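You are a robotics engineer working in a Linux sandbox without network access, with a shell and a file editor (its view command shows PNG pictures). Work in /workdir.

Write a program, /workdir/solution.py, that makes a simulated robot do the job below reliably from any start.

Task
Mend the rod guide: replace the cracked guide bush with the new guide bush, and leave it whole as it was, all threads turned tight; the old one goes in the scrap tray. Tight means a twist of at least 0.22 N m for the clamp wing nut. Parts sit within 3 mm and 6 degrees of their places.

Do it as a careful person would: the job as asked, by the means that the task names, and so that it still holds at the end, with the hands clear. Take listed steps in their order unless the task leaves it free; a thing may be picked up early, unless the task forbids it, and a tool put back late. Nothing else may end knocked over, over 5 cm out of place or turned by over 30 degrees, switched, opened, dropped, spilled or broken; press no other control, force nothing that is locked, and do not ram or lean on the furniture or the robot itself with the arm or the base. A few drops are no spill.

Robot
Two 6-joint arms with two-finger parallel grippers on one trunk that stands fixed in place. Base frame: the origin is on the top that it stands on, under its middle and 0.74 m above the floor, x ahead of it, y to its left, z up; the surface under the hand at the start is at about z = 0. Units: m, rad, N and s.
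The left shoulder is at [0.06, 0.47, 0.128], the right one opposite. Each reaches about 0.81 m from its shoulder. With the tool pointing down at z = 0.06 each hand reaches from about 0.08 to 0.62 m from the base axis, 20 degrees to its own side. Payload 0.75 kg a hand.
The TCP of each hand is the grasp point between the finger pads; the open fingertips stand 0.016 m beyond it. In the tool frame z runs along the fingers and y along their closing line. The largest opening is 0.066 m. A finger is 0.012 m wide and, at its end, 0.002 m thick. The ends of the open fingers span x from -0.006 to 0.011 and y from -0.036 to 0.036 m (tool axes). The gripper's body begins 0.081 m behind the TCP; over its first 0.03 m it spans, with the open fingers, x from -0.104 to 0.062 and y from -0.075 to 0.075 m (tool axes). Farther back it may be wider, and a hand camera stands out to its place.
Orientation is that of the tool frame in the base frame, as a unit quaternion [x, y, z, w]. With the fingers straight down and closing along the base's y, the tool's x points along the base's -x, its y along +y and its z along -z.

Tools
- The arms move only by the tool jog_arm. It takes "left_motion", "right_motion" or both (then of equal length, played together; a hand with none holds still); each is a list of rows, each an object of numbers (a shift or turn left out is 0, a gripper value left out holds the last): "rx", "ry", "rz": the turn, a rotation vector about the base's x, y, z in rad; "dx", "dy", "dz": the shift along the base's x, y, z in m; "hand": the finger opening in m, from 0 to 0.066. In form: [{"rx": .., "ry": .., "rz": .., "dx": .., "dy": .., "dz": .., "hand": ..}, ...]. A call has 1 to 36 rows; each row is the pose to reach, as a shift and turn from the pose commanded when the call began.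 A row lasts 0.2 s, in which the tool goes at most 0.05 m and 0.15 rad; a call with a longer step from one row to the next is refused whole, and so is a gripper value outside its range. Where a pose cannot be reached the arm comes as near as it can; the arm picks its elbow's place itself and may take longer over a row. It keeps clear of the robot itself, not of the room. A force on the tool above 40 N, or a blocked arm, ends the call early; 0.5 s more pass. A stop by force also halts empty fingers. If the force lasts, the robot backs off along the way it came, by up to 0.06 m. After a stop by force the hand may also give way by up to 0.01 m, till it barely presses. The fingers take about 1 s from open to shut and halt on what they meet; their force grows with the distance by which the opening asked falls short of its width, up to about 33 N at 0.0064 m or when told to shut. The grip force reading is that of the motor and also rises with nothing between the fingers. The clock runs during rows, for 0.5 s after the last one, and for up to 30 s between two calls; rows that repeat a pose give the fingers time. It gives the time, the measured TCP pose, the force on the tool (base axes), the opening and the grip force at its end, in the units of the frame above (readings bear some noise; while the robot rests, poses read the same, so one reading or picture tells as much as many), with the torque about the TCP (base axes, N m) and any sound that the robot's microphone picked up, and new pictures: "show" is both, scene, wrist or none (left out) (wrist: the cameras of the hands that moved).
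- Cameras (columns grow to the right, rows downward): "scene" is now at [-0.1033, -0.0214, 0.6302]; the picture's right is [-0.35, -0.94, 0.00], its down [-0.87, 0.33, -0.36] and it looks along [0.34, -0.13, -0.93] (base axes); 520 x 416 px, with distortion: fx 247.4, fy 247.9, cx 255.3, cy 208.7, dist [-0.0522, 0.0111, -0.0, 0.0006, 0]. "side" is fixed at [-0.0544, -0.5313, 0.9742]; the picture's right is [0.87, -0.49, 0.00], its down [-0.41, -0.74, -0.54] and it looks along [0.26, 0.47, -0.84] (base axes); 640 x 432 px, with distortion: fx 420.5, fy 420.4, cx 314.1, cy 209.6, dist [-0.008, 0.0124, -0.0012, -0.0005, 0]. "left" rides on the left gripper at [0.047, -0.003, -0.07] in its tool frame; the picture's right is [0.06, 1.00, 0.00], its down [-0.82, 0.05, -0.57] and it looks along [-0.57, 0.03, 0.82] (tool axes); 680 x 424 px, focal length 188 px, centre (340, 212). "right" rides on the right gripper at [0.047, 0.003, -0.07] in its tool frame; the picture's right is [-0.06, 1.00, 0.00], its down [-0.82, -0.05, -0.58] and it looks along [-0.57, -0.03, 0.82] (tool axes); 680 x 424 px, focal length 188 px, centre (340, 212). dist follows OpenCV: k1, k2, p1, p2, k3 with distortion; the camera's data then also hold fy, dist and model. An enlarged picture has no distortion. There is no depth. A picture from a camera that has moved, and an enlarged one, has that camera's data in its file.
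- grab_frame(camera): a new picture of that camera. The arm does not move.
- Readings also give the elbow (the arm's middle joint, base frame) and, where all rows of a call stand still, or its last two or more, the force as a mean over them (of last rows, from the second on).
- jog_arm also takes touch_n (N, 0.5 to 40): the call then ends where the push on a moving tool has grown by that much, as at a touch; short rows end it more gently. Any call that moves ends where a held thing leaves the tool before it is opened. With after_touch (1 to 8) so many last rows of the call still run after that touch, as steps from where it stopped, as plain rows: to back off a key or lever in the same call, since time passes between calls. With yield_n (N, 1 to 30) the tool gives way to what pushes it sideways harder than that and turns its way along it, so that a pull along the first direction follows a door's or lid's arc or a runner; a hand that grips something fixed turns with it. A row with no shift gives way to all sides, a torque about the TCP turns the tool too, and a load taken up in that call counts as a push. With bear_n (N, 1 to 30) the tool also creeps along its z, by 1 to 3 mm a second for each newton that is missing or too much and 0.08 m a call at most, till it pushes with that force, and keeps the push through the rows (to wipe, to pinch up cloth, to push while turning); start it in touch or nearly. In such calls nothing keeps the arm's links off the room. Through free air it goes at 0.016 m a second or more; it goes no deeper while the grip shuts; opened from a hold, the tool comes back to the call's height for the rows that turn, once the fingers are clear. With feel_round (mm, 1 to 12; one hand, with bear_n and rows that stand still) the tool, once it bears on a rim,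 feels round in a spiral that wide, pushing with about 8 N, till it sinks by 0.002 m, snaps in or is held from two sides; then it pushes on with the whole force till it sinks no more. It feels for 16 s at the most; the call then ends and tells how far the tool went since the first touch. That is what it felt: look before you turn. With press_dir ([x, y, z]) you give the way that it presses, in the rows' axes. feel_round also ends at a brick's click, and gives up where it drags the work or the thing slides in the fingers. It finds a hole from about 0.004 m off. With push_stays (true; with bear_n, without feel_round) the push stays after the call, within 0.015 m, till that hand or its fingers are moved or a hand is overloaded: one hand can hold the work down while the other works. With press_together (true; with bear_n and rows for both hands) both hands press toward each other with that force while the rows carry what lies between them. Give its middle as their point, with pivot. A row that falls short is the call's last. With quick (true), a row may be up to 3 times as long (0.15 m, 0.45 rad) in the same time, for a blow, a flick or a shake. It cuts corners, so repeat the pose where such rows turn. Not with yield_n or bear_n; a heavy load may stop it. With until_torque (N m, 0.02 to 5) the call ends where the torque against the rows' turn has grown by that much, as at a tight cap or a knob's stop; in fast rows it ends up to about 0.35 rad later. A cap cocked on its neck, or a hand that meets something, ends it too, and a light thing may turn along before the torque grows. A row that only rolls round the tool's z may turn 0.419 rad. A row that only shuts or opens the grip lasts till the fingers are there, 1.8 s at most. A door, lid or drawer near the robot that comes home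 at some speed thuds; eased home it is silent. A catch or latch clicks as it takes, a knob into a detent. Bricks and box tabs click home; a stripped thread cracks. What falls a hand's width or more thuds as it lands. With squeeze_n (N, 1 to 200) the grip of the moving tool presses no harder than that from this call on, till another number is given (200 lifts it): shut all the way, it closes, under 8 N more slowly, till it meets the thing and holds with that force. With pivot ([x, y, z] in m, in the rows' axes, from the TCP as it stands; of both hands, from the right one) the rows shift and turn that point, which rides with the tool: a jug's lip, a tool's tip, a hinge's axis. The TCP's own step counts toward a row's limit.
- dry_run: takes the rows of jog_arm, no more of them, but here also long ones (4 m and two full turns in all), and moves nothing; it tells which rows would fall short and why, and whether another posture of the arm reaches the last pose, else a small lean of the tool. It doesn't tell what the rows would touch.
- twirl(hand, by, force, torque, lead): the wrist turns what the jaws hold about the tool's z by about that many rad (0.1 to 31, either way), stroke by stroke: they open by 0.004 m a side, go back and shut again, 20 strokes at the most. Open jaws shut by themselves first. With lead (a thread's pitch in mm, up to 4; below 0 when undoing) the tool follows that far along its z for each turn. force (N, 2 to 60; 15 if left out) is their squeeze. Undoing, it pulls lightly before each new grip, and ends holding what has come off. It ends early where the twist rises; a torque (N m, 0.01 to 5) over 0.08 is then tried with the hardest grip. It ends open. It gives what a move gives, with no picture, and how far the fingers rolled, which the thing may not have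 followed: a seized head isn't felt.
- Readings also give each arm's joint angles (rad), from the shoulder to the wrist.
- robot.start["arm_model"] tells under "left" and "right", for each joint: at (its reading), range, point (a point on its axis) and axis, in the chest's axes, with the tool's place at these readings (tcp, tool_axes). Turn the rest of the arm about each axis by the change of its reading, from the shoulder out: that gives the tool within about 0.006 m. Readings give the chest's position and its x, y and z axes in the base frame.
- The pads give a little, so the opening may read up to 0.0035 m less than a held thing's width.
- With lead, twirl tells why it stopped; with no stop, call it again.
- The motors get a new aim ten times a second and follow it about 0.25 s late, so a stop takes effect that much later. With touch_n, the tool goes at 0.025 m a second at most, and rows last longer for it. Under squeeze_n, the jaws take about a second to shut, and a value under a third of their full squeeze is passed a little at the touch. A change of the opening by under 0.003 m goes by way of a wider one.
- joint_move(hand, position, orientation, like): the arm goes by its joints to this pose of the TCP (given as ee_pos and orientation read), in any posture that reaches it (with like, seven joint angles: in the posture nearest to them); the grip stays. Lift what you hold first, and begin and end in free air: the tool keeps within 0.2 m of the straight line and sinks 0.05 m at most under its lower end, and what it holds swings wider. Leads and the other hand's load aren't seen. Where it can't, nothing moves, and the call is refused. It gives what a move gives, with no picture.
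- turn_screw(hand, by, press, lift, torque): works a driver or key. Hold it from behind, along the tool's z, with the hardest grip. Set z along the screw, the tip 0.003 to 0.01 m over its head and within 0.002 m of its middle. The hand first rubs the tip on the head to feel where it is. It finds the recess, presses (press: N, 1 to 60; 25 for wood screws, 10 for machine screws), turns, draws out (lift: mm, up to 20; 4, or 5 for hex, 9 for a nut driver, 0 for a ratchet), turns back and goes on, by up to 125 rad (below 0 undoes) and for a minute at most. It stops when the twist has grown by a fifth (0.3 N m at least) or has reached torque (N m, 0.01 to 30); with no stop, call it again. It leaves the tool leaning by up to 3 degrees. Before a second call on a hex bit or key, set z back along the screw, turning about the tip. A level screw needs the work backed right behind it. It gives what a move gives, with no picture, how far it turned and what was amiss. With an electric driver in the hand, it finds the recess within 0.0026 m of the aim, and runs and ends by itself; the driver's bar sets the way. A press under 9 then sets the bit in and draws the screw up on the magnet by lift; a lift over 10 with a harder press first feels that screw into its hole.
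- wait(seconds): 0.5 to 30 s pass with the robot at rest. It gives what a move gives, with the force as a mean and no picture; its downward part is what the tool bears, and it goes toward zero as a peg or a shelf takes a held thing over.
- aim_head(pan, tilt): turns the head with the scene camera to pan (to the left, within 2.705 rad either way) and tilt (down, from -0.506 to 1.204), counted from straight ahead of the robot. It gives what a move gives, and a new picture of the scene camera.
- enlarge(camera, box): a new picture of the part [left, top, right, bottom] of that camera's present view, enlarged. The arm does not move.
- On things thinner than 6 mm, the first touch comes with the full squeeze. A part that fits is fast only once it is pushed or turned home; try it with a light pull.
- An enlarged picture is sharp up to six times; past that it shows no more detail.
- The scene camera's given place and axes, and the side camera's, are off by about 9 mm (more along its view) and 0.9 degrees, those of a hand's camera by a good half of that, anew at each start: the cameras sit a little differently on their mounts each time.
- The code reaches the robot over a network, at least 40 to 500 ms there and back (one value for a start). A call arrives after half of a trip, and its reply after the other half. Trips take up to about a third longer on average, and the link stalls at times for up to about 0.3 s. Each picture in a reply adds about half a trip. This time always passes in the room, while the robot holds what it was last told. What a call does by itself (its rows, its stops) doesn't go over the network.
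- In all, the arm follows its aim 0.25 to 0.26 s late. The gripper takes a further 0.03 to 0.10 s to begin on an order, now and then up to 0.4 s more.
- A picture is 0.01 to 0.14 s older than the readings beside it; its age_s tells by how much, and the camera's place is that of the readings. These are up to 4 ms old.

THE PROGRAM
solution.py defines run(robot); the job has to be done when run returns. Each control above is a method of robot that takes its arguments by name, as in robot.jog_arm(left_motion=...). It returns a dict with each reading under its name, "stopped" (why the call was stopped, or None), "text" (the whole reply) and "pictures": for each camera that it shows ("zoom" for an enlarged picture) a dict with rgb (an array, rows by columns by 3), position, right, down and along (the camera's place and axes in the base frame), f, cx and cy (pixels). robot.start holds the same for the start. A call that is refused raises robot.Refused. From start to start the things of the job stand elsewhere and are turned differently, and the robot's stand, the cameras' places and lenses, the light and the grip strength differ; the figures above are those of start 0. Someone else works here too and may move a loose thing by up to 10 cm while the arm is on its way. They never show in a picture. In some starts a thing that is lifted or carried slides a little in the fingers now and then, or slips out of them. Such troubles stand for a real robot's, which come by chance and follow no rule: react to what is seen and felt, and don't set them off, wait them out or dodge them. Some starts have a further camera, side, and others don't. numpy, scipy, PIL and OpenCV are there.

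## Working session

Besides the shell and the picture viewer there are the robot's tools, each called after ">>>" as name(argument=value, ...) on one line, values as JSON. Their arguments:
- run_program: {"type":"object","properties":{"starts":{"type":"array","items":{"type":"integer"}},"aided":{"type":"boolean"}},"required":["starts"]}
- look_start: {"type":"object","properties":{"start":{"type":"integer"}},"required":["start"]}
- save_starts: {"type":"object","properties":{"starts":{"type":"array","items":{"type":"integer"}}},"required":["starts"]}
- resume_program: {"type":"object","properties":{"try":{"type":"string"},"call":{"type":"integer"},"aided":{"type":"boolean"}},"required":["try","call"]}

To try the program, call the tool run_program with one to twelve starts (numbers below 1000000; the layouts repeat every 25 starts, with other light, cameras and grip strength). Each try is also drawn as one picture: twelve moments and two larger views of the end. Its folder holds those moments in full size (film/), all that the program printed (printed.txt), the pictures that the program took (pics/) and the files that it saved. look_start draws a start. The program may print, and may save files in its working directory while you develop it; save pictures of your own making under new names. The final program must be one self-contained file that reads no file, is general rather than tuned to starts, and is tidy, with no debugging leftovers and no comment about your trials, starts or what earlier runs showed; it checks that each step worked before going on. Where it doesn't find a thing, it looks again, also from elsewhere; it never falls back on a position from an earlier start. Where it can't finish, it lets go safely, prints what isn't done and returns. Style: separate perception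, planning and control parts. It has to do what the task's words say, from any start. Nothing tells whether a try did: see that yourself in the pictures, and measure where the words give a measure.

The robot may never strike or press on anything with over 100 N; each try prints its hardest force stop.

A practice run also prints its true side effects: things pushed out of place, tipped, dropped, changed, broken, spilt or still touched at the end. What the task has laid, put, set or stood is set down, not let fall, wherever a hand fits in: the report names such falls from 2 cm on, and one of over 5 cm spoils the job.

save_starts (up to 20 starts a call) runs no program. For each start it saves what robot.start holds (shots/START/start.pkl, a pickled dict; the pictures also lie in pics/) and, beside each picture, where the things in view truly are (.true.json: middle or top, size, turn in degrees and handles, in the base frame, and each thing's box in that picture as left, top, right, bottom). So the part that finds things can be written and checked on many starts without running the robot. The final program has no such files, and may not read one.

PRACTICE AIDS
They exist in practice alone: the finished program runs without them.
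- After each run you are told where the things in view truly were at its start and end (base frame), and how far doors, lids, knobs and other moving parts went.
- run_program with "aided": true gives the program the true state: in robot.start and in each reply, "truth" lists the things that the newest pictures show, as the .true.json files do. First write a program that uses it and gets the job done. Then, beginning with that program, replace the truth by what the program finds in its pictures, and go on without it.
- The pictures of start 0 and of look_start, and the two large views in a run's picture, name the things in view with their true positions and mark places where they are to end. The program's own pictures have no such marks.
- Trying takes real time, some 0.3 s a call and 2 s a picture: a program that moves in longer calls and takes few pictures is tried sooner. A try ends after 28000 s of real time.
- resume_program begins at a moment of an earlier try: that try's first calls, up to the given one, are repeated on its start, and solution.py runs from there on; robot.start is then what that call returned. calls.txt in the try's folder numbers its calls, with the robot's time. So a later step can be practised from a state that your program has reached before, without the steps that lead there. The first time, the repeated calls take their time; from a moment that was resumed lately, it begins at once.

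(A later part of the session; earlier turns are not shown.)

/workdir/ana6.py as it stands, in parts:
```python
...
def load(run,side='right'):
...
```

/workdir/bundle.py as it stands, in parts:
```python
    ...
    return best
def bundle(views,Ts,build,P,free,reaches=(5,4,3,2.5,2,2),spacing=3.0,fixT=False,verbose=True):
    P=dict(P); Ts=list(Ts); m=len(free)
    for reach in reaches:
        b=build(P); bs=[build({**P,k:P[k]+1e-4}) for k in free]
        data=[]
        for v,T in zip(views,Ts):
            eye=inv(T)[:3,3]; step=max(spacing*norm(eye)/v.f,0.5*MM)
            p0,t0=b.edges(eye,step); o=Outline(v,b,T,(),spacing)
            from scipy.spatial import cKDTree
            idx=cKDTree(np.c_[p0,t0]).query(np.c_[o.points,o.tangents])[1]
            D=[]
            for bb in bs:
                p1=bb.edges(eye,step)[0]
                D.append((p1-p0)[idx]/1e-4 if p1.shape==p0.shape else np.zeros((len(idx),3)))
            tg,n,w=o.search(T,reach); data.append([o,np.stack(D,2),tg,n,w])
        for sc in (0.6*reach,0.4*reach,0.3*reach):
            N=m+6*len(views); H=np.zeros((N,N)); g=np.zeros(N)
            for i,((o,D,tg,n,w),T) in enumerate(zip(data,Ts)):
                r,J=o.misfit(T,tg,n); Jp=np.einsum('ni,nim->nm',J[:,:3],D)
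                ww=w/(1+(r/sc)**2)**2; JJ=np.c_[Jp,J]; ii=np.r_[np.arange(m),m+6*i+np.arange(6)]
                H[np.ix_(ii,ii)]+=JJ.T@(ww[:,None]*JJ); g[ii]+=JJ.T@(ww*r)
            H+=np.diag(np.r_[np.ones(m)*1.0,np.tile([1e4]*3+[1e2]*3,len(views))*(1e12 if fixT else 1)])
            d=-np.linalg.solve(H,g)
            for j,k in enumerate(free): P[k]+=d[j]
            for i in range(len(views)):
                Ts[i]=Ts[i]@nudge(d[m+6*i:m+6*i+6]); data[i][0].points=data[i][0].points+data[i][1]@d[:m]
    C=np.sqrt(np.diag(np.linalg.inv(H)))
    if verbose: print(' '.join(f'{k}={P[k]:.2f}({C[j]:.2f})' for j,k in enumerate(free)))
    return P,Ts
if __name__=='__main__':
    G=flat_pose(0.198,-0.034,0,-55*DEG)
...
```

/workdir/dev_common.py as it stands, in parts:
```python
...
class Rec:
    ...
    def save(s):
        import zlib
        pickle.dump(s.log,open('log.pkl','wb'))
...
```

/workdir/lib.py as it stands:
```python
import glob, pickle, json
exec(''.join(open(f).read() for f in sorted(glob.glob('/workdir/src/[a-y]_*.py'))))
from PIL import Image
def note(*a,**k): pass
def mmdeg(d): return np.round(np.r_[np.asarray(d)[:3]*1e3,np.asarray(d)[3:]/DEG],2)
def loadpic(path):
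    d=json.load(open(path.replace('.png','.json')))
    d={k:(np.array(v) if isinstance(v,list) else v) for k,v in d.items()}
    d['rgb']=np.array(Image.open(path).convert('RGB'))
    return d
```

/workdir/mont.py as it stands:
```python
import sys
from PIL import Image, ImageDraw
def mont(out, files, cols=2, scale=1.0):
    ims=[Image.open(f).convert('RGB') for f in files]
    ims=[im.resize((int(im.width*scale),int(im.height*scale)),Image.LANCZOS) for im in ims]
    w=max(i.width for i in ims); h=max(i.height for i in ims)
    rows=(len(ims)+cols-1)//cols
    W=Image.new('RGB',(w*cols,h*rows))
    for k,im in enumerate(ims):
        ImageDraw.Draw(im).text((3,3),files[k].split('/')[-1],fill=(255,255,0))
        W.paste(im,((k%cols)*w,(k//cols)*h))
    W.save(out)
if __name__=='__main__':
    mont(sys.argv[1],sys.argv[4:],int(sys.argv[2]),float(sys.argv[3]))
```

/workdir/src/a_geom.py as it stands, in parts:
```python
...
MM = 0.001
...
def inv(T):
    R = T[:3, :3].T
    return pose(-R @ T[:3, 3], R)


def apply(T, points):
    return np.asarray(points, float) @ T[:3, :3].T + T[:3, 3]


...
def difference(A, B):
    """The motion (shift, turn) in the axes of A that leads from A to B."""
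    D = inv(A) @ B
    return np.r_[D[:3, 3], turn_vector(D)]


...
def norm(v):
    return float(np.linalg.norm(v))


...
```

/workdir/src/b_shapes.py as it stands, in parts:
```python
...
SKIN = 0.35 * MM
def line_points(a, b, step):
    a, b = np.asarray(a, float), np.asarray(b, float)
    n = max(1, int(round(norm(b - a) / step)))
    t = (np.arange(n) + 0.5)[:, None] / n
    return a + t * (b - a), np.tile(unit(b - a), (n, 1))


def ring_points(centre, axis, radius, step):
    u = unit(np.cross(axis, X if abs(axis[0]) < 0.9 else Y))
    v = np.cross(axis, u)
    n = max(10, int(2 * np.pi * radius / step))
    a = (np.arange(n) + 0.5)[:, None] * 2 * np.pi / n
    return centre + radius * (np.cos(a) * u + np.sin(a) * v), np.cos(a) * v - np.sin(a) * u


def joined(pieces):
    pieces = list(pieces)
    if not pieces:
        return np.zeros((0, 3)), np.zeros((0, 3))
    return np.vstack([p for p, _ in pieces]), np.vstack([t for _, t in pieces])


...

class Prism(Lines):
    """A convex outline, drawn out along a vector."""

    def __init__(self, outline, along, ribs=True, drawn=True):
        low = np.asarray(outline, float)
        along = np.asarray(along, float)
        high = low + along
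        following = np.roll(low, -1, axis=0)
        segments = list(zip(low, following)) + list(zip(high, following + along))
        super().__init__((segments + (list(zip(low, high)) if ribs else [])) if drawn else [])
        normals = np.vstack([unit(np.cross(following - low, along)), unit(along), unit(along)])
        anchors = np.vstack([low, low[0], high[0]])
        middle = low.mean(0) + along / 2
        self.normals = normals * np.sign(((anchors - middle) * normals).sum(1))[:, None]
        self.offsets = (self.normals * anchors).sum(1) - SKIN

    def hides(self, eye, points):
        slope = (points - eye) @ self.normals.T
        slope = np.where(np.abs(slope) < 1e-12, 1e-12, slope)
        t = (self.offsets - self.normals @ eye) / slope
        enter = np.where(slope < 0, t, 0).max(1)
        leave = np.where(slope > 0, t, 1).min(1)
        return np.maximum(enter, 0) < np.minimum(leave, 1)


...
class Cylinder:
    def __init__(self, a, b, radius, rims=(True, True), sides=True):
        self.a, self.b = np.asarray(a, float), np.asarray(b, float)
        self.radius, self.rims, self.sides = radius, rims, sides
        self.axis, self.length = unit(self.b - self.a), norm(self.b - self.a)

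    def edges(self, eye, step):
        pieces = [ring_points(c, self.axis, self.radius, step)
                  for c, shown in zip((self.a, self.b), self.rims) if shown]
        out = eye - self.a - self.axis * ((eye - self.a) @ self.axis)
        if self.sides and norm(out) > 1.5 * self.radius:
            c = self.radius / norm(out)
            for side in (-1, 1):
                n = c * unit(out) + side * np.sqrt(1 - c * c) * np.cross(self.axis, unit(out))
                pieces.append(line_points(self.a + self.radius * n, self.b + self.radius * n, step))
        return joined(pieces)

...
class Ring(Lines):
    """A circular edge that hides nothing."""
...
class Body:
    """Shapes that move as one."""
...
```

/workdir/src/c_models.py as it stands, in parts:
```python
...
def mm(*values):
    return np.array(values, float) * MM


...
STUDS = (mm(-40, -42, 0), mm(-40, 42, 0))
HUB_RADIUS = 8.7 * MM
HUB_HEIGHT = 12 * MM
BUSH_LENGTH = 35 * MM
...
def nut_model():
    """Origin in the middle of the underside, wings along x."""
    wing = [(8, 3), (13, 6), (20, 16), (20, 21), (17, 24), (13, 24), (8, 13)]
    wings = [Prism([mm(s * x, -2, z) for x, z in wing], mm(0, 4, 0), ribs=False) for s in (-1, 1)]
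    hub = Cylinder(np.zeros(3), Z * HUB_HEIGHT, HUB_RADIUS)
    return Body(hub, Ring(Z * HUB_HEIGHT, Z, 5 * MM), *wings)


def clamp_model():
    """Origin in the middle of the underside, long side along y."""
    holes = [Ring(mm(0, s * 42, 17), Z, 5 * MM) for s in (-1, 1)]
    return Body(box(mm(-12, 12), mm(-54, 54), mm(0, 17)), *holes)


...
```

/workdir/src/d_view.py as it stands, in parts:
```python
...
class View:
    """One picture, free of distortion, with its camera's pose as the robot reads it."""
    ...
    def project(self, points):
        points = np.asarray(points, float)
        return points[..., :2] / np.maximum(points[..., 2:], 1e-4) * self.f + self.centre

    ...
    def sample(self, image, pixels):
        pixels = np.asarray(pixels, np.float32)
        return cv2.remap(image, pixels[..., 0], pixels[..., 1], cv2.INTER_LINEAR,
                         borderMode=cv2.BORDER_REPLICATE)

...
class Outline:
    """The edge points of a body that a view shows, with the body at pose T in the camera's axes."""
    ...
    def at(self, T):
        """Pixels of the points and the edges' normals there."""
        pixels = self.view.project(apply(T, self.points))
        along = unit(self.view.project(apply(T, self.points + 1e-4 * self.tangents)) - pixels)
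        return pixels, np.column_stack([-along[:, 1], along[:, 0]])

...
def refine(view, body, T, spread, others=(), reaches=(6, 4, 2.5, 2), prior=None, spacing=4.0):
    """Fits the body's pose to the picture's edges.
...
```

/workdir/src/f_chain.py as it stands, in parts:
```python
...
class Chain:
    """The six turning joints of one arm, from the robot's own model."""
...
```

>>> run_program(starts=[28], aided=true)

```text
start 28: the program ran to its end; ended at 59 s after 28 calls; force stops 0; side effects: none; picture: runs/013_start28/film.png
truly, at the start (base frame, m): rod guide middle [0.235, -0.029, 0.038], turned -104.0 degrees; new guide bush middle [0.224, 0.143, 0.027], turned 4.0 degrees; shift rod middle [0.231, -0.045, 0.042], turned -104.0 degrees; bush clamp middle [0.244, 0.01, 0.051], turned -104.0 degrees; clamp wing nut middle [0.204, 0.02, 0.071], turned -104.0 degrees; clamp wing nut middle [0.285, 0.0, 0.071], turned -104.0 degrees; cracked guide bush middle [0.244, 0.01, 0.042], turned -104.0 degrees; scrap tray top [0.06, -0.289, 0.004], turned -108.0 degrees; folded work t-shirt middle [0.387, -0.594, 0.029], turned -89.0 degrees; folded work t-shirt middle [0.404, -0.589, 0.009], turned -91.0 degrees; rod guide leaflet middle [0.502, -0.104, 0.133], turned -93.0 degrees; first cream parts board middle [0.226, 0.238, 0.013], turned -81.0 degrees
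truly, at the end (base frame, m): rod guide middle [0.235, -0.029, 0.038], turned -104.0 degrees; new guide bush middle [0.224, 0.143, 0.027], turned 4.0 degrees; shift rod middle [0.231, -0.045, 0.042], turned -104.0 degrees; bush clamp middle [0.244, 0.01, 0.051], turned -104.0 degrees; clamp wing nut middle [0.204, 0.02, 0.071], turned -104.0 degrees; clamp wing nut middle [0.285, 0.0, 0.071], turned -104.0 degrees; cracked guide bush middle [0.244, 0.01, 0.042], turned -104.0 degrees; scrap tray top [0.06, -0.289, 0.004], turned -108.0 degrees; first cream parts board middle [0.226, 0.238, 0.013], turned -81.0 degrees; rod guide leaflet middle [0.502, -0.104, 0.133], turned -93.0 degrees; blue work t-shirt middle [0.404, 0.557, 0.048], its own corners (two of the hem, then the upper outer ends) [[0.42, 0.581, 0.071], [0.314, 0.531, 0.005], [0.39, 0.574, 0.005], [0.468, 0.439, 0.005]], the middle of its top edge [0.419, 0.511, 0.01], 13% lying open; wash basket middle [0.398, 0.55, 0.02], turned -90.0 degrees; scrap tray middle [0.06, -0.289, 0.015], turned -108.0 degrees
```

```bash
cd /workdir && cat > rect.py <<'EOF'
from lib import *
import sys
V=pickle.load(open(glob.glob('runs/013*/nutviews.pkl')[0],'rb')); fs=[]
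for k,(rgb,f,c,bl,T) in enumerate(V):
    eye=inv(T)[:3,3]; print(k,np.round(eye*1e3),round(f))
    if abs(eye[1])<0.05: continue
    xs,zs=np.meshgrid(np.arange(-24,24,.1),np.arange(28,-3,-.1))
    q=apply(T,np.stack([xs,xs*0+2*np.sign(eye[1]),zs],-1)*MM); u=(q[...,:2]/q[...,2:]*f+c).astype(np.float32)
    im=cv2.remap(rgb,u[...,0],u[...,1],cv2.INTER_CUBIC); im=(255*(im/255.)**0.7).astype(np.uint8)
    im[30::50,::4]=(0,255,0); im[::4,40::50]=(0,255,0)
    Image.fromarray(im).save(f'tmp/r{k}.png'); fs.append(f'tmp/r{k}.png')
from mont import mont
mont('tmp/m.png',fs[:9],3,1)
EOF
python3 rect.py
```

```text
0 [ -0. -44. 110.] 813
1 [  -0. -128.  110.] 1155
2 [  1. -16. 103.] 662
3 [   1. -100.  103.] 1006
4 [ -0. -87.  92.] 886
5 [  -0. -171.   92.] 1226
6 [ 46. -46.  95.] 809
7 [  46. -130.   95.] 1083
8 [-29. -53. 104.] 839
9 [ -29. -137.  104.] 1122
10 [ 60.  -0. 106.] 857
11 [ 60. -84. 106.] 886
12 [ 33.  21. 108.] 781
13 [ 33. -63. 108.] 632
```

View /workdir/tmp/m.png

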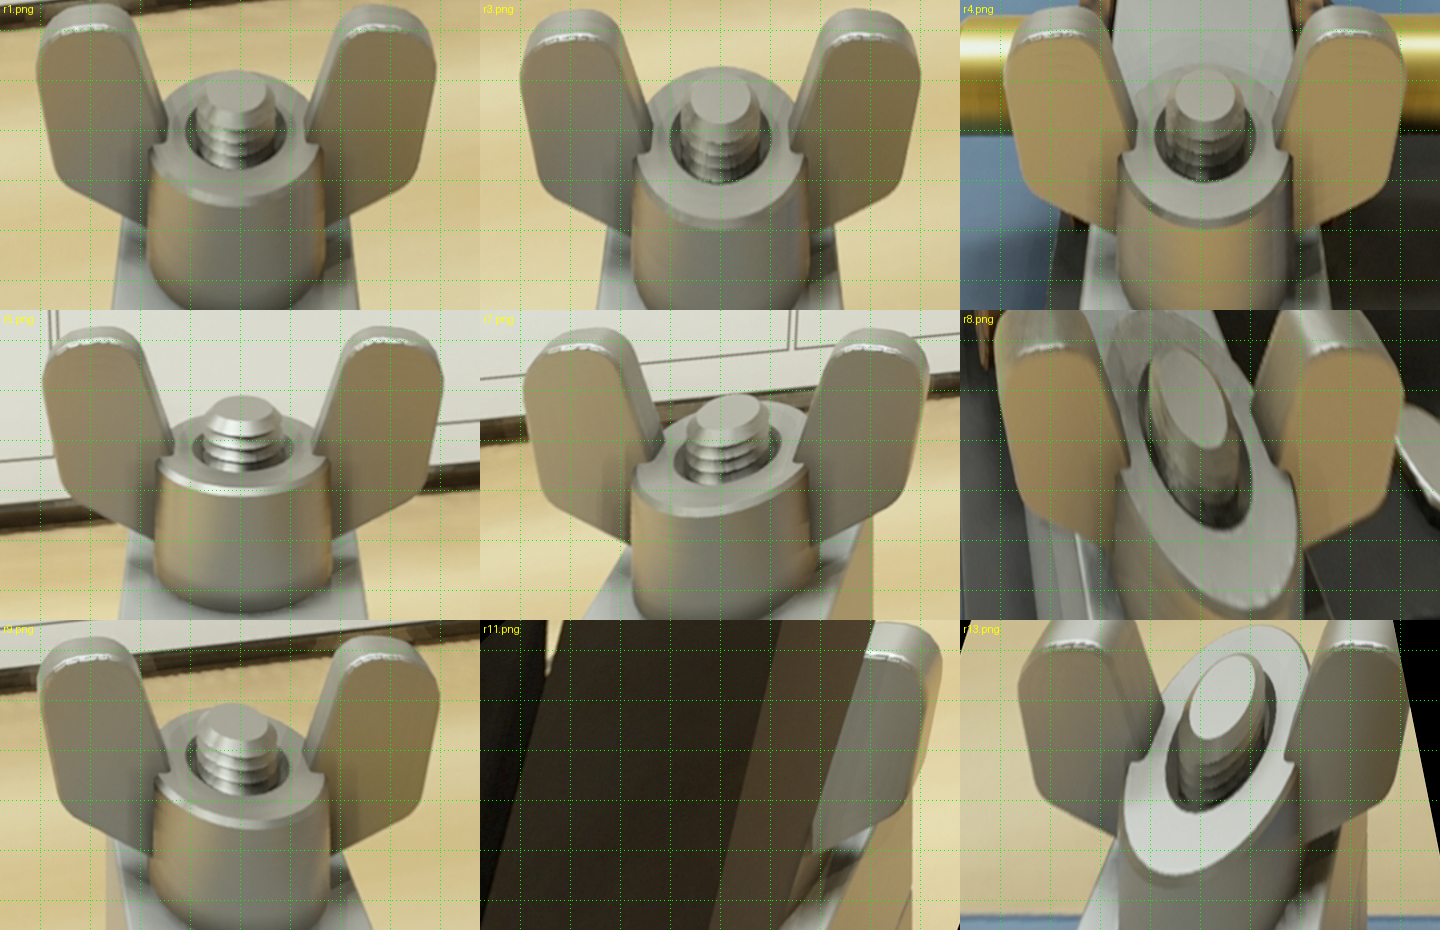

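```bash
cd /workdir && python3 - <<'EOF'
import re
s=open('src/b_shapes.py').read()
s=s.replace('''class Prism(Lines):
    """A convex outline, drawn out along a vector."""

    def __init__(self, outline, along, ribs=True, drawn=True):''','''class Prism(Lines):
    """A convex outline, drawn out along a vector. A rounded one shows only the ribs on its silhouette."""

    def __init__(self, outline, along, rounded=False, drawn=True):''')
s=s.replace('''        segments = list(zip(low, following)) + list(zip(high, following + along))
        super().__init__((segments + (list(zip(low, high)) if ribs else [])) if drawn else [])
''','''        super().__init__(list(zip(low, following)) + list(zip(high, following + along)))
        self.ribs, self.rounded, self.drawn = list(zip(low, high)), rounded, drawn
''')
s=s.replace('''        self.offsets = (self.normals * anchors).sum(1) - SKIN

''','''        self.offsets = (self.normals * anchors).sum(1) - SKIN

    def edges(self, eye, step):
        facing = (self.normals @ eye > self.offsets)[:-2]
        ribs = [rib for k, rib in enumerate(self.ribs) if facing[k] != facing[k - 1] or not self.rounded]
        return joined(line_points(a, b, step) for a, b in (self.segments + ribs) * self.drawn)

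''')
s=s.replace('''    def __init__(self, a, b, radius, rims=(True, True), sides=True):
        self.a, self.b = np.asarray(a, float), np.asarray(b, float)
        self.radius, self.rims, self.sides = radius, rims, sides
''','''    """A cylinder from a to b, whose radius may shrink by taper on the way."""

    def __init__(self, a, b, radius, rims=(True, True), taper=0.0):
        self.a, self.b = np.asarray(a, float), np.asarray(b, float)
        self.radii, self.radius, self.rims = (radius, radius - taper), radius - taper, rims
''')
s=s.replace('''        pieces = [ring_points(c, self.axis, self.radius, step)
                  for c, shown in zip((self.a, self.b), self.rims) if shown]''','''        pieces = [ring_points(c, self.axis, r, step)
                  for c, r, shown in zip((self.a, self.b), self.radii, self.rims) if shown]''')
s=s.replace('if self.sides and norm(out)','if norm(out)').replace('self.a + self.radius * n, self.b + self.radius * n','self.a + self.radii[0] * n, self.b + self.radii[1] * n')
open('src/b_shapes.py','w').write(s)
EOF
cat > nutfit.py <<'EOF'
from lib import *
src=open('bundle.py').read(); exec(src[src.index('def bundle'):src.index("if __name__")])
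def mkview(rgb,f,c,bl):
    v=View(dict(rgb=rgb,f=f,cx=c[0]+.5,cy=c[1]+.5,right=X,down=Y,along=Z,position=np.zeros(3))); v.blocked=bl; return v
V=pickle.load(open(glob.glob('runs/013*/nutviews.pkl')[0],'rb'))
P=dict(x0=8.4,z0=4.8,x1=17.6,z1=9.6,x2=19.9,z2=20,x3=19.2,z3=22.7,x4=16.8,z4=24.6,x5=12.6,z5=24.6,x6=10.7,z6=23,x7=7.2,t=2,r=8.8,tp=.5,h=13.2,ri=5.3)
def build(P):
    wing=[(P['x%d'%i],P['z%d'%i]) for i in range(7)]+[(P['x7'],P['h'])]
    wings=[Prism([mm(s*x,-P['t'],z) for x,z in wing],mm(0,2*P['t'],0),rounded=True) for s in(-1,1)]
    return Body(Cylinder(np.zeros(3),Z*P['h']*MM,P['r']*MM,taper=P['tp']*MM),Ring(Z*P['h']*MM,Z,P['ri']*MM),*wings)
views=[mkview(*v[:4]) for k,v in enumerate(V) if k!=11]; Ts=[v[4] for k,v in enumerate(V) if k!=11]
Ts=[refine(v,build(P),T,[.0005]*3+[.004]*3,reaches=(10,6,4),spacing=3).T for v,T in zip(views,Ts)]
P,Ts2=bundle(views,Ts,build,P,[k for k in P if k not in('x0','x7','z2','x4','x5')],reaches=(6,5,4,3,3))
print([round(refine(v,build(P),T,[.0005]*3+[.004]*3,reaches=(6,4,3),spacing=3).share,2) for v,T in zip(views,Ts2)])
print([mmdeg(difference(a,b))[:3] for a,b in zip(Ts,Ts2)][:5])
fs=[]
for k in (0,2,5,6,10,11):
    im=views[k].rgb.copy()
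    for x,y in np.round(Outline(views[k],build(P),Ts2[k],(),3).at(Ts2[k])[0]).astype(int): im[y,x]=(0,255,0)
    Image.fromarray(im[40:384,140:540]).save(f'tmp/r{k}.png'); fs.append(f'tmp/r{k}.png')
from mont import mont
mont('tmp/m.png',fs,3,1)
EOF
sed -i 's/mm(0, 4, 0), ribs=False)/mm(0, 4, 0), rounded=True)/' src/c_models.py; python3 nutfit.py; python3 mont.py tmp/s.png 4 0.8 $(for k in 0 1 2 3 4 5 6 7 8 9 10 11; do ls shots/$k/pics/*scene.png; done)
```

```text
z0=2.80(0.03) x1=18.64(0.03) z1=8.15(0.04) x2=20.99(0.03) x3=19.87(0.05) z3=22.48(0.05) z4=24.09(0.04) z5=23.86(0.04) x6=10.87(0.03) z6=22.42(0.07) t=1.92(0.01) r=9.34(0.02) tp=0.47(0.01) h=12.13(0.02) ri=5.34(0.01)
[0.7, 0.8, 0.77, 0.76, 0.75, 0.77, 0.74, 0.65, 0.74, 0.68, 0.72, 0.81, 0.69]
[array([-0.1 ,  1.87, -3.14]), array([-0.17,  5.72, -3.25]), array([ 0.2 ,  0.6 , -2.74]), array([-0.04,  4.73, -3.25]), array([ 0.24,  3.47, -2.23])]
```

View /workdir/tmp/m.png

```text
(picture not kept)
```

View /workdir/tmp/s.png

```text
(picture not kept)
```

```bash
cd /workdir && python3 - <<'EOF'
s=open('nutfit.py').read()
s=s.replace("exec(src[src.index('def bundle'):src.index(\"if __name__\")])","exec(src[src.index('def bundle'):src.index(\"if __name__\")].replace('[1e4]*3+[1e2]*3','[3e9]*3+[1e7]*3'))")
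s=s[:s.index('fs=[]')]
open('nutfit.py','w').write(s)
EOF
python3 nutfit.py
```

```text
z0=4.05(0.03) x1=17.82(0.02) z1=8.98(0.03) x2=20.16(0.01) x3=19.38(0.04) z3=22.39(0.05) z4=24.02(0.02) z5=24.21(0.02) x6=10.33(0.03) z6=22.50(0.05) t=1.90(0.01) r=8.85(0.01) tp=0.30(0.01) h=12.78(0.01) ri=5.14(0.01)
[0.61, 0.64, 0.77, 0.66, 0.68, 0.61, 0.67, 0.57, 0.64, 0.59, 0.65, 0.84, 0.58]
[array([-0.05,  0.13,  0.08]), array([-0.1 ,  0.28,  0.21]), array([0.15, 0.  , 0.08]), array([0.02, 0.34, 0.08]), array([0.13, 0.13, 0.23])]
```

>>> save_starts(starts=[25,26,27,28,29,30,31,32,33,34,35,36,50,51,52,53,54,55,56,57])

```text
shots/25: start.pkl, pics/000_scene.true.json, pics/000_right.true.json, pics/000_left.true.json, pics/000_side.true.json
shots/26: start.pkl, pics/000_scene.true.json, pics/000_right.true.json, pics/000_left.true.json, pics/000_side.true.json
shots/27: start.pkl, pics/000_scene.true.json, pics/000_right.true.json, pics/000_left.true.json, pics/000_side.true.json
shots/28: start.pkl, pics/000_scene.true.json, pics/000_right.true.json, pics/000_left.true.json, pics/000_side.true.json
shots/29: start.pkl, pics/000_scene.true.json, pics/000_right.true.json, pics/000_left.true.json, pics/000_side.true.json
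shots/30: start.pkl, pics/000_scene.true.json, pics/000_right.true.json, pics/000_left.true.json, pics/000_side.true.json
shots/31: start.pkl, pics/000_scene.true.json, pics/000_right.true.json, pics/000_left.true.json, pics/000_side.true.json
shots/32: start.pkl, pics/000_scene.true.json, pics/000_right.true.json, pics/000_left.true.json, pics/000_side.true.json
shots/33: start.pkl, pics/000_scene.true.json, pics/000_right.true.json, pics/000_left.true.json, pics/000_side.true.json
shots/34: start.pkl, pics/000_scene.true.json, pics/000_right.true.json, pics/000_left.true.json, pics/000_side.true.json
shots/35: start.pkl, pics/000_scene.true.json, pics/000_right.true.json, pics/000_left.true.json, pics/000_side.true.json
shots/36: start.pkl, pics/000_scene.true.json, pics/000_right.true.json, pics/000_left.true.json, pics/000_side.true.json
shots/50: start.pkl, pics/000_scene.true.json, pics/000_right.true.json, pics/000_left.true.json, pics/000_side.true.json
shots/51: start.pkl, pics/000_scene.true.json, pics/000_right.true.json, pics/000_left.true.json, pics/000_side.true.json
shots/52: start.pkl, pics/000_scene.true.json, pics/000_right.true.json, pics/000_left.true.json, pics/000_side.true.json
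shots/53: start.pkl, pics/000_scene.true.json, pics/000_right.true.json, pics/000_left.true.json, pics/000_side.true.json
shots/54: start.pkl, pics/000_scene.true.json, pics/000_right.true.json, pics/000_left.true.json, pics/000_side.true.json
shots/55: start.pkl, pics/000_scene.true.json, pics/000_right.true.json, pics/000_left.true.json, pics/000_side.true.json
shots/56: start.pkl, pics/000_scene.true.json, pics/000_right.true.json, pics/000_left.true.json, pics/000_side.true.json
shots/57: start.pkl, pics/000_scene.true.json, pics/000_right.true.json, pics/000_left.true.json, pics/000_side.true.json
```

```bash
cd /workdir && python3 - <<'EOF'
s=open('src/c_models.py').read()
a=s.index('    wing = [(8, 3)'); b=s.index('def clamp_model')
s=s[:a]+'''    wing = [(8.4, 4.1), (17.8, 9), (20.15, 20), (19.4, 22.4), (16.8, 24), (12.6, 24.2), (10.35, 22.5), (7.2, 12.8)]
    wings = [Prism([mm(s * x, -1.9, z) for x, z in wing], mm(0, 3.8, 0), rounded=True) for s in (-1, 1)]
    hub = Cylinder(np.zeros(3), Z * HUB_HEIGHT, HUB_RADIUS, taper=0.3 * MM)
    return Body(hub, Ring(Z * HUB_HEIGHT, Z, 5.15 * MM), *wings)


'''+s[b:]
s=s.replace('HUB_RADIUS = 8.7 * MM','HUB_RADIUS = 8.85 * MM').replace('HUB_HEIGHT = 12 * MM','HUB_HEIGHT = 12.8 * MM')
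open('src/c_models.py','w').write(s)
EOF
cat > col.py <<'EOF'
from lib import *
np.set_printoptions(linewidth=200,suppress=True,precision=2)
def truths(k):
    tr={}
    for f in glob.glob(f'shots/{k}/pics/*.true.json'):
        j=json.load(open(f))
        for t in (j if isinstance(j,list) else j['things']): tr[(t['name'],'top' in t)]=t
    return tr
KS=sorted(int(p.split('/')[1]) for p in glob.glob('shots/*'))
if __name__=='__main__':
  for k in KS:
    S=pickle.load(open(f'shots/{k}/start.pkl','rb')); v=View(S['pictures']['scene']); tr=truths(k)
    L=np.log(v.smooth+8); uv=np.dstack([L[...,0]-L[...,1],L[...,2]-L[...,1],L[...,1]])
    def at(P): return v.sample(uv,v.project(apply(inv(v.read),P))[None])[0]
    g=np.stack(np.meshgrid(np.arange(0,.33,.01),np.arange(-.36,.1,.01),[0]),-1).reshape(-1,3); w=np.median(at(g),0)
    def around(c,r): return at(np.array(c)+np.stack(np.meshgrid(np.arange(-r,r,.002),np.arange(-r,r,.002),[0]),-1).reshape(-1,3))-w
    t=around(tr['scrap tray',True]['top'],.035); b=around(tr['new guide bush',False]['centre'],.025); b=b[np.argsort(b[:,1])[:60]]
    p=around(np.array(tr['rod guide',False]['centre'])*(1,1,.3),.09); p=p[np.argsort(-p[:,1])[:1500]]
    bd=around(tr['first cream parts board',False]['centre'],.04)
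    print(k,'wood',w,'tray',np.median(t,0),'bush',np.median(b,0),'plate',np.median(p,0),'board',np.median(bd,0))
EOF
python3 col.py | sed 's/  */ /g'
```

```text
0 wood [ 0.23 -0.47 4.94] tray [ 0.44 -0.13 -0.4 ] bush [ 0.03 -1.26 -0.03] plate [-0.36 0.55 -0.26] board [-0.17 0.3 0.51]
1 wood [ 0.19 -0.35 4.85] tray [ 0.52 -0.21 -0.63] bush [ 0.05 -1.35 -0.1 ] plate [-0.39 0.57 -0.27] board [-0.16 0.27 0.44]
2 wood [ 0.16 -0.35 5. ] tray [ 0.39 -0.08 -0.38] bush [ 0.06 -1.58 -0.06] plate [-0.34 0.51 -0.31] board [-0.14 0.27 0.45]
3 wood [ 0.21 -0.43 5.04] tray [ 0.44 -0.12 -0.47] bush [ 0.04 -1.25 -0.08] plate [-0.36 0.54 -0.32] board [-0.15 0.29 0.4 ]Traceback (most recent call last):
  File "/workdir/col.py", line 19, in <module>
    bd=around(tr['first cream parts board',False]['centre'],.04)
              ~~^^^^^^^^^^^^^^^^^^^^^^^^^^^^^^^^^
KeyError: ('first cream parts board', False)
```

```bash
cd /workdir && sed -i "s/bd=around(tr\['first cream parts board',False\]\['centre'\],.04)/bd=around([t for n,t in tr.items() if 'board' in n[0]][0]['centre'],.04) if any('board' in n[0] for n in tr) else b*0/" col.py && python3 col.py | sed 's/  */ /g; s/\[ /[/g' | sed -n '5,40p'; python3 - <<'EOF'
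from col import *
for k in range(12):
    tr=truths(k); S=pickle.load(open(f'shots/{k}/start.pkl','rb'))
    g=tr['rod guide',False]; b=tr['new guide bush',False]; t=tr['scrap tray',True]
    print(k,'G',g['centre'][:2],g['yaw'],'B',b['centre'],b['yaw'],b['tilt'],'T',t['top'][:2],'L',S['left_ee_pos'],'R',S['right_ee_pos'],Chain(S,'right').shoulder,[n[0] for n in tr if not any(w in n[0] for w in('rod','bush','nut','tray','shirt','basket'))])
EOF
```

```text
4 wood [0.19 -0.33 4.93] tray [0.4 -0.1 -0.38] bush [-0.01 -0.95 0.12] plate [-0.36 0.52 -0.26] board [0. 0. 0.]
5 wood [0.25 -0.48 4.89] tray [0.33 -0.01 -0.24] bush [0.01 -1.13 0.08] plate [-0.43 0.6 -0.47] board [-0.17 0.28 0.41]
6 wood [0.11 -0.31 5.13] tray [0.4 -0.15 -0.36] bush [0.05 -1.49 -0.04] plate [-0.29 0.47 -0.15] board [-0.13 0.28 0.41]
7 wood [0.21 -0.39 4.78] tray [0.36 -0.03 -0.18] bush [0.04 -1.43 0.05] plate [-0.44 0.58 -0.28] board [-0.16 0.27 0.58]
8 wood [0.12 -0.34 5.3 ] tray [0.42 -0.18 -0.4 ] bush [0.06 -1.24 -0.08] plate [-0.36 0.51 -0.4 ] board [-0.12 0.34 0.27]
9 wood [0.12 -0.32 5.05] tray [0.34 -0.03 -0.25] bush [0.05 -1.13 -0.11] plate [-0.34 0.51 -0.19] board [-0.15 0.28 0.48]
10 wood [0.14 -0.34 5.01] tray [0.39 -0.1 -0.4 ] bush [0.03 -1.32 -0.07] plate [-0.37 0.52 -0.28] board [-0.13 0.25 0.34]
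11 wood [0.13 -0.32 5.07] tray [0.47 -0.21 -0.52] bush [0.11 -1.39 -0.31] plate [-0.34 0.51 -0.36] board [-0.14 0.24 0.37]
25 wood [0.16 -0.38 5. ] tray [0.38 -0.07 -0.37] bush [0.02 -1.13 0.04] plate [-0.35 0.52 -0.25] board [-0.15 0.27 0.4 ]
26 wood [0.18 -0.38 5.17] tray [0.44 -0.21 -0.42] bush [0.05 -1.2 -0.06] plate [-0.32 0.5 -0.23] board [-0.15 0.28 0.38]
27 wood [0.19 -0.39 5. ] tray [0.38 -0.08 -0.32] bush [0.06 -1.53 -0.09] plate [-0.34 0.52 -0.29] board [-0.15 0.26 0.41]
28 wood [0.14 -0.36 5.02] tray [0.35 -0.09 -0.35] bush [0.05 -1.19 -0.11] plate [-0.33 0.5 -0.37] board [-0.13 0.27 0.32]
29 wood [0.17 -0.36 4.96] tray [0.44 -0.14 -0.45] bush [0. -1.08 0.13] plate [-0.36 0.54 -0.21] board [-0.15 0.27 0.45]
30 wood [0.2 -0.42 4.93] tray [0.32 -0.05 -0.17] bush [0.06 -1.4 -0.09] plate [-0.42 0.58 -0.45] board [-0.16 0.29 0.43]
31 wood [0.26 -0.49 4.81] tray [0.44 -0.12 -0.37] bush [0.03 -1.61 0.11] plate [-0.38 0.58 -0.2 ] board [-0.17 0.29 0.51]
32 wood [0.17 -0.3 4.93] tray [0.32 -0.04 -0.21] bush [0.06 -1.42 -0.06] plate [-0.38 0.52 -0.24] board [-0.15 0.26 0.52]
33 wood [0.16 -0.3 4.8 ] tray [0.49 -0.17 -0.51] bush [0.02 -1.04 0.05] plate [-0.43 0.58 -0.32] board [-0.15 0.25 0.49]
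34 wood [0.22 -0.38 4.76] tray [0.41 -0.07 -0.28] bush [0. -1.12 0.24] plate [-0.38 0.55 -0.16] board [-0.18 0.29 0.71]
35 wood [0.23 -0.4 4.71] tray [0.47 -0.14 -0.45] bush [0.04 -1.35 0.02] plate [-0.4 0.59 -0.44] board [-0.17 0.28 0.51]
36 wood [0.17 -0.36 5.07] tray [0.42 -0.15 -0.44] bush [0.11 -1.43 -0.27] plate [-0.36 0.53 -0.35] board [-0.13 0.27 0.39]
50 wood [0.2 -0.39 4.81] tray [0.38 -0.08 -0.36] bush [0.07 -1.26 -0.16] plate [-0.36 0.54 -0.35] board [-0.15 0.27 0.43]
51 wood [0.16 -0.32 5.06] tray [0.47 -0.18 -0.55] bush [0.02 -1.13 0.01] plate [-0.33 0.49 -0.22] board [-0.13 0.24 0.37]
52 wood [0.17 -0.37 4.98] tray [0.43 -0.15 -0.41] bush [0.07 -1.59 -0.11] plate [-0.35 0.52 -0.26] board [-0.15 0.27 0.43]
53 wood [0.15 -0.3 5.01] tray [0.42 -0.1 -0.42] bush [0.06 -1.22 -0.16] plate [-0.34 0.51 -0.39] board [-0.15 0.25 0.45]
54 wood [0.12 -0.3 4.89] tray [0.44 -0.12 -0.46] bush [0.01 -1.1 0.11] plate [-0.4 0.55 -0.28] board [-0.14 0.24 0.48]
55 wood [0.24 -0.46 4.87] tray [0.31 0. -0.19] bush [0.04 -1.24 -0.04] plate [-0.43 0.6 -0.46] board [-0.17 0.29 0.43]
56 wood [0.19 -0.36 4.81] tray [0.44 -0.11 -0.41] bush [0.03 -1.62 0.16] plate [-0.37 0.54 -0.23] board [-0.15 0.26 0.51]
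57 wood [0.14 -0.38 5.09] tray [0.31 -0.07 -0.2 ] bush [0.06 -1.53 -0.06] plate [-0.34 0.51 -0.3 ] board [-0.14 0.29 0.38]
0 G [0.198, -0.034] -55.0 B [0.216, 0.152, 0.027] 9.0 0 T [0.11, -0.29] L [0.3948, 0.4688, 0.2018] R [0.3945, -0.4692, 0.2018] [ 0.06 -0.47  0.13] ['first cream parts board']
1 G [0.155, -0.042] -71.0 B [0.195, 0.177, 0.027] -17.0 0 T [0.232, -0.299] L [0.3945, 0.4691, 0.2022] R [0.2686, -0.3215, 0.3592] [ 0.06 -0.47  0.13] ['first cream parts board']
2 G [0.219, -0.058] -132.0 B [-0.023, 0.135, 0.017] -34.0 0 T [0.113, -0.266] L [0.2865, 0.0292, 0.2291] R [0.3573, -0.3896, 0.313] [ 0.06 -0.47  0.13] ['first cream parts board']
3 G [0.235, -0.029] -104.0 B [0.224, 0.143, 0.027] 4.0 0 T [0.06, -0.289] L [0.351, 0.039, 0.2295] R [0.3945, -0.4689, 0.2036] [ 0.06 -0.47  0.13] ['first cream parts board']
4 G [0.196, -0.039] -63.0 B [0.121, 0.196, 0.027] -158.0 0 T [0.185, -0.285] L [0.3955, 0.471, 0.252] R [0.383, -0.3309, 0.2592] [ 0.06 -0.47  0.13] []
5 G [0.301, -0.084] -88.0 B [0.23, 0.082, 0.017] 34.0 0 T [0.121, -0.147] L [0.2838, 0.0524, 0.2625] R [0.3935, -0.3413, 0.2691] [ 0.06 -0.47  0.13] ['first cream parts board']
6 G [0.197, -0.031] -122.0 B [0.243, 0.125, 0.022] -17.0 20 T [0.151, -0.292] L [0.3504, 0.0419, 0.2297] R [0.3101, -0.281, 0.2955] [ 0.06 -0.47  0.13] ['first cream parts board']
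7 G [0.262, -0.039] -88.0 B [0.15, -0.028, 0.017] -28.0 0 T [0.065, -0.215] L [0.345, 0.0726, 0.2297] R [0.2905, -0.2016, 0.3031] [ 0.06 -0.47  0.13] ['first cream parts board']
8 G [0.246, -0.053] -53.0 B [0.229, 0.127, 0.024] -94.0 12 T [0.147, -0.289] L [0.288, 0.0072, 0.2293] R [0.4259, -0.3698, 0.2314] [ 0.06 -0.47  0.13] ['first cream parts board']
9 G [0.197, -0.01] -134.0 B [0.227, 0.206, 0.027] 28.0 0 T [0.086, -0.23] L [0.2781, 0.0784, 0.2799] R [0.366, -0.2611, 0.2323] [ 0.06 -0.47  0.13] ['first cream parts board']
10 G [0.219, -0.048] -85.0 B [-0.018, 0.125, 0.017] -95.0 0 T [0.173, -0.323] L [0.395, 0.469, 0.2022] R [0.3943, -0.4718, 0.2018] [ 0.06 -0.47  0.13] ['first cream parts board']
11 G [0.201, -0.129] -79.0 B [0.28, 0.041, 0.017] -85.0 0 T [0.218, -0.356] L [0.3947, 0.4689, 0.2019] R [0.3947, -0.4712, 0.202] [ 0.06 -0.47  0.13] ['first cream parts board']
```

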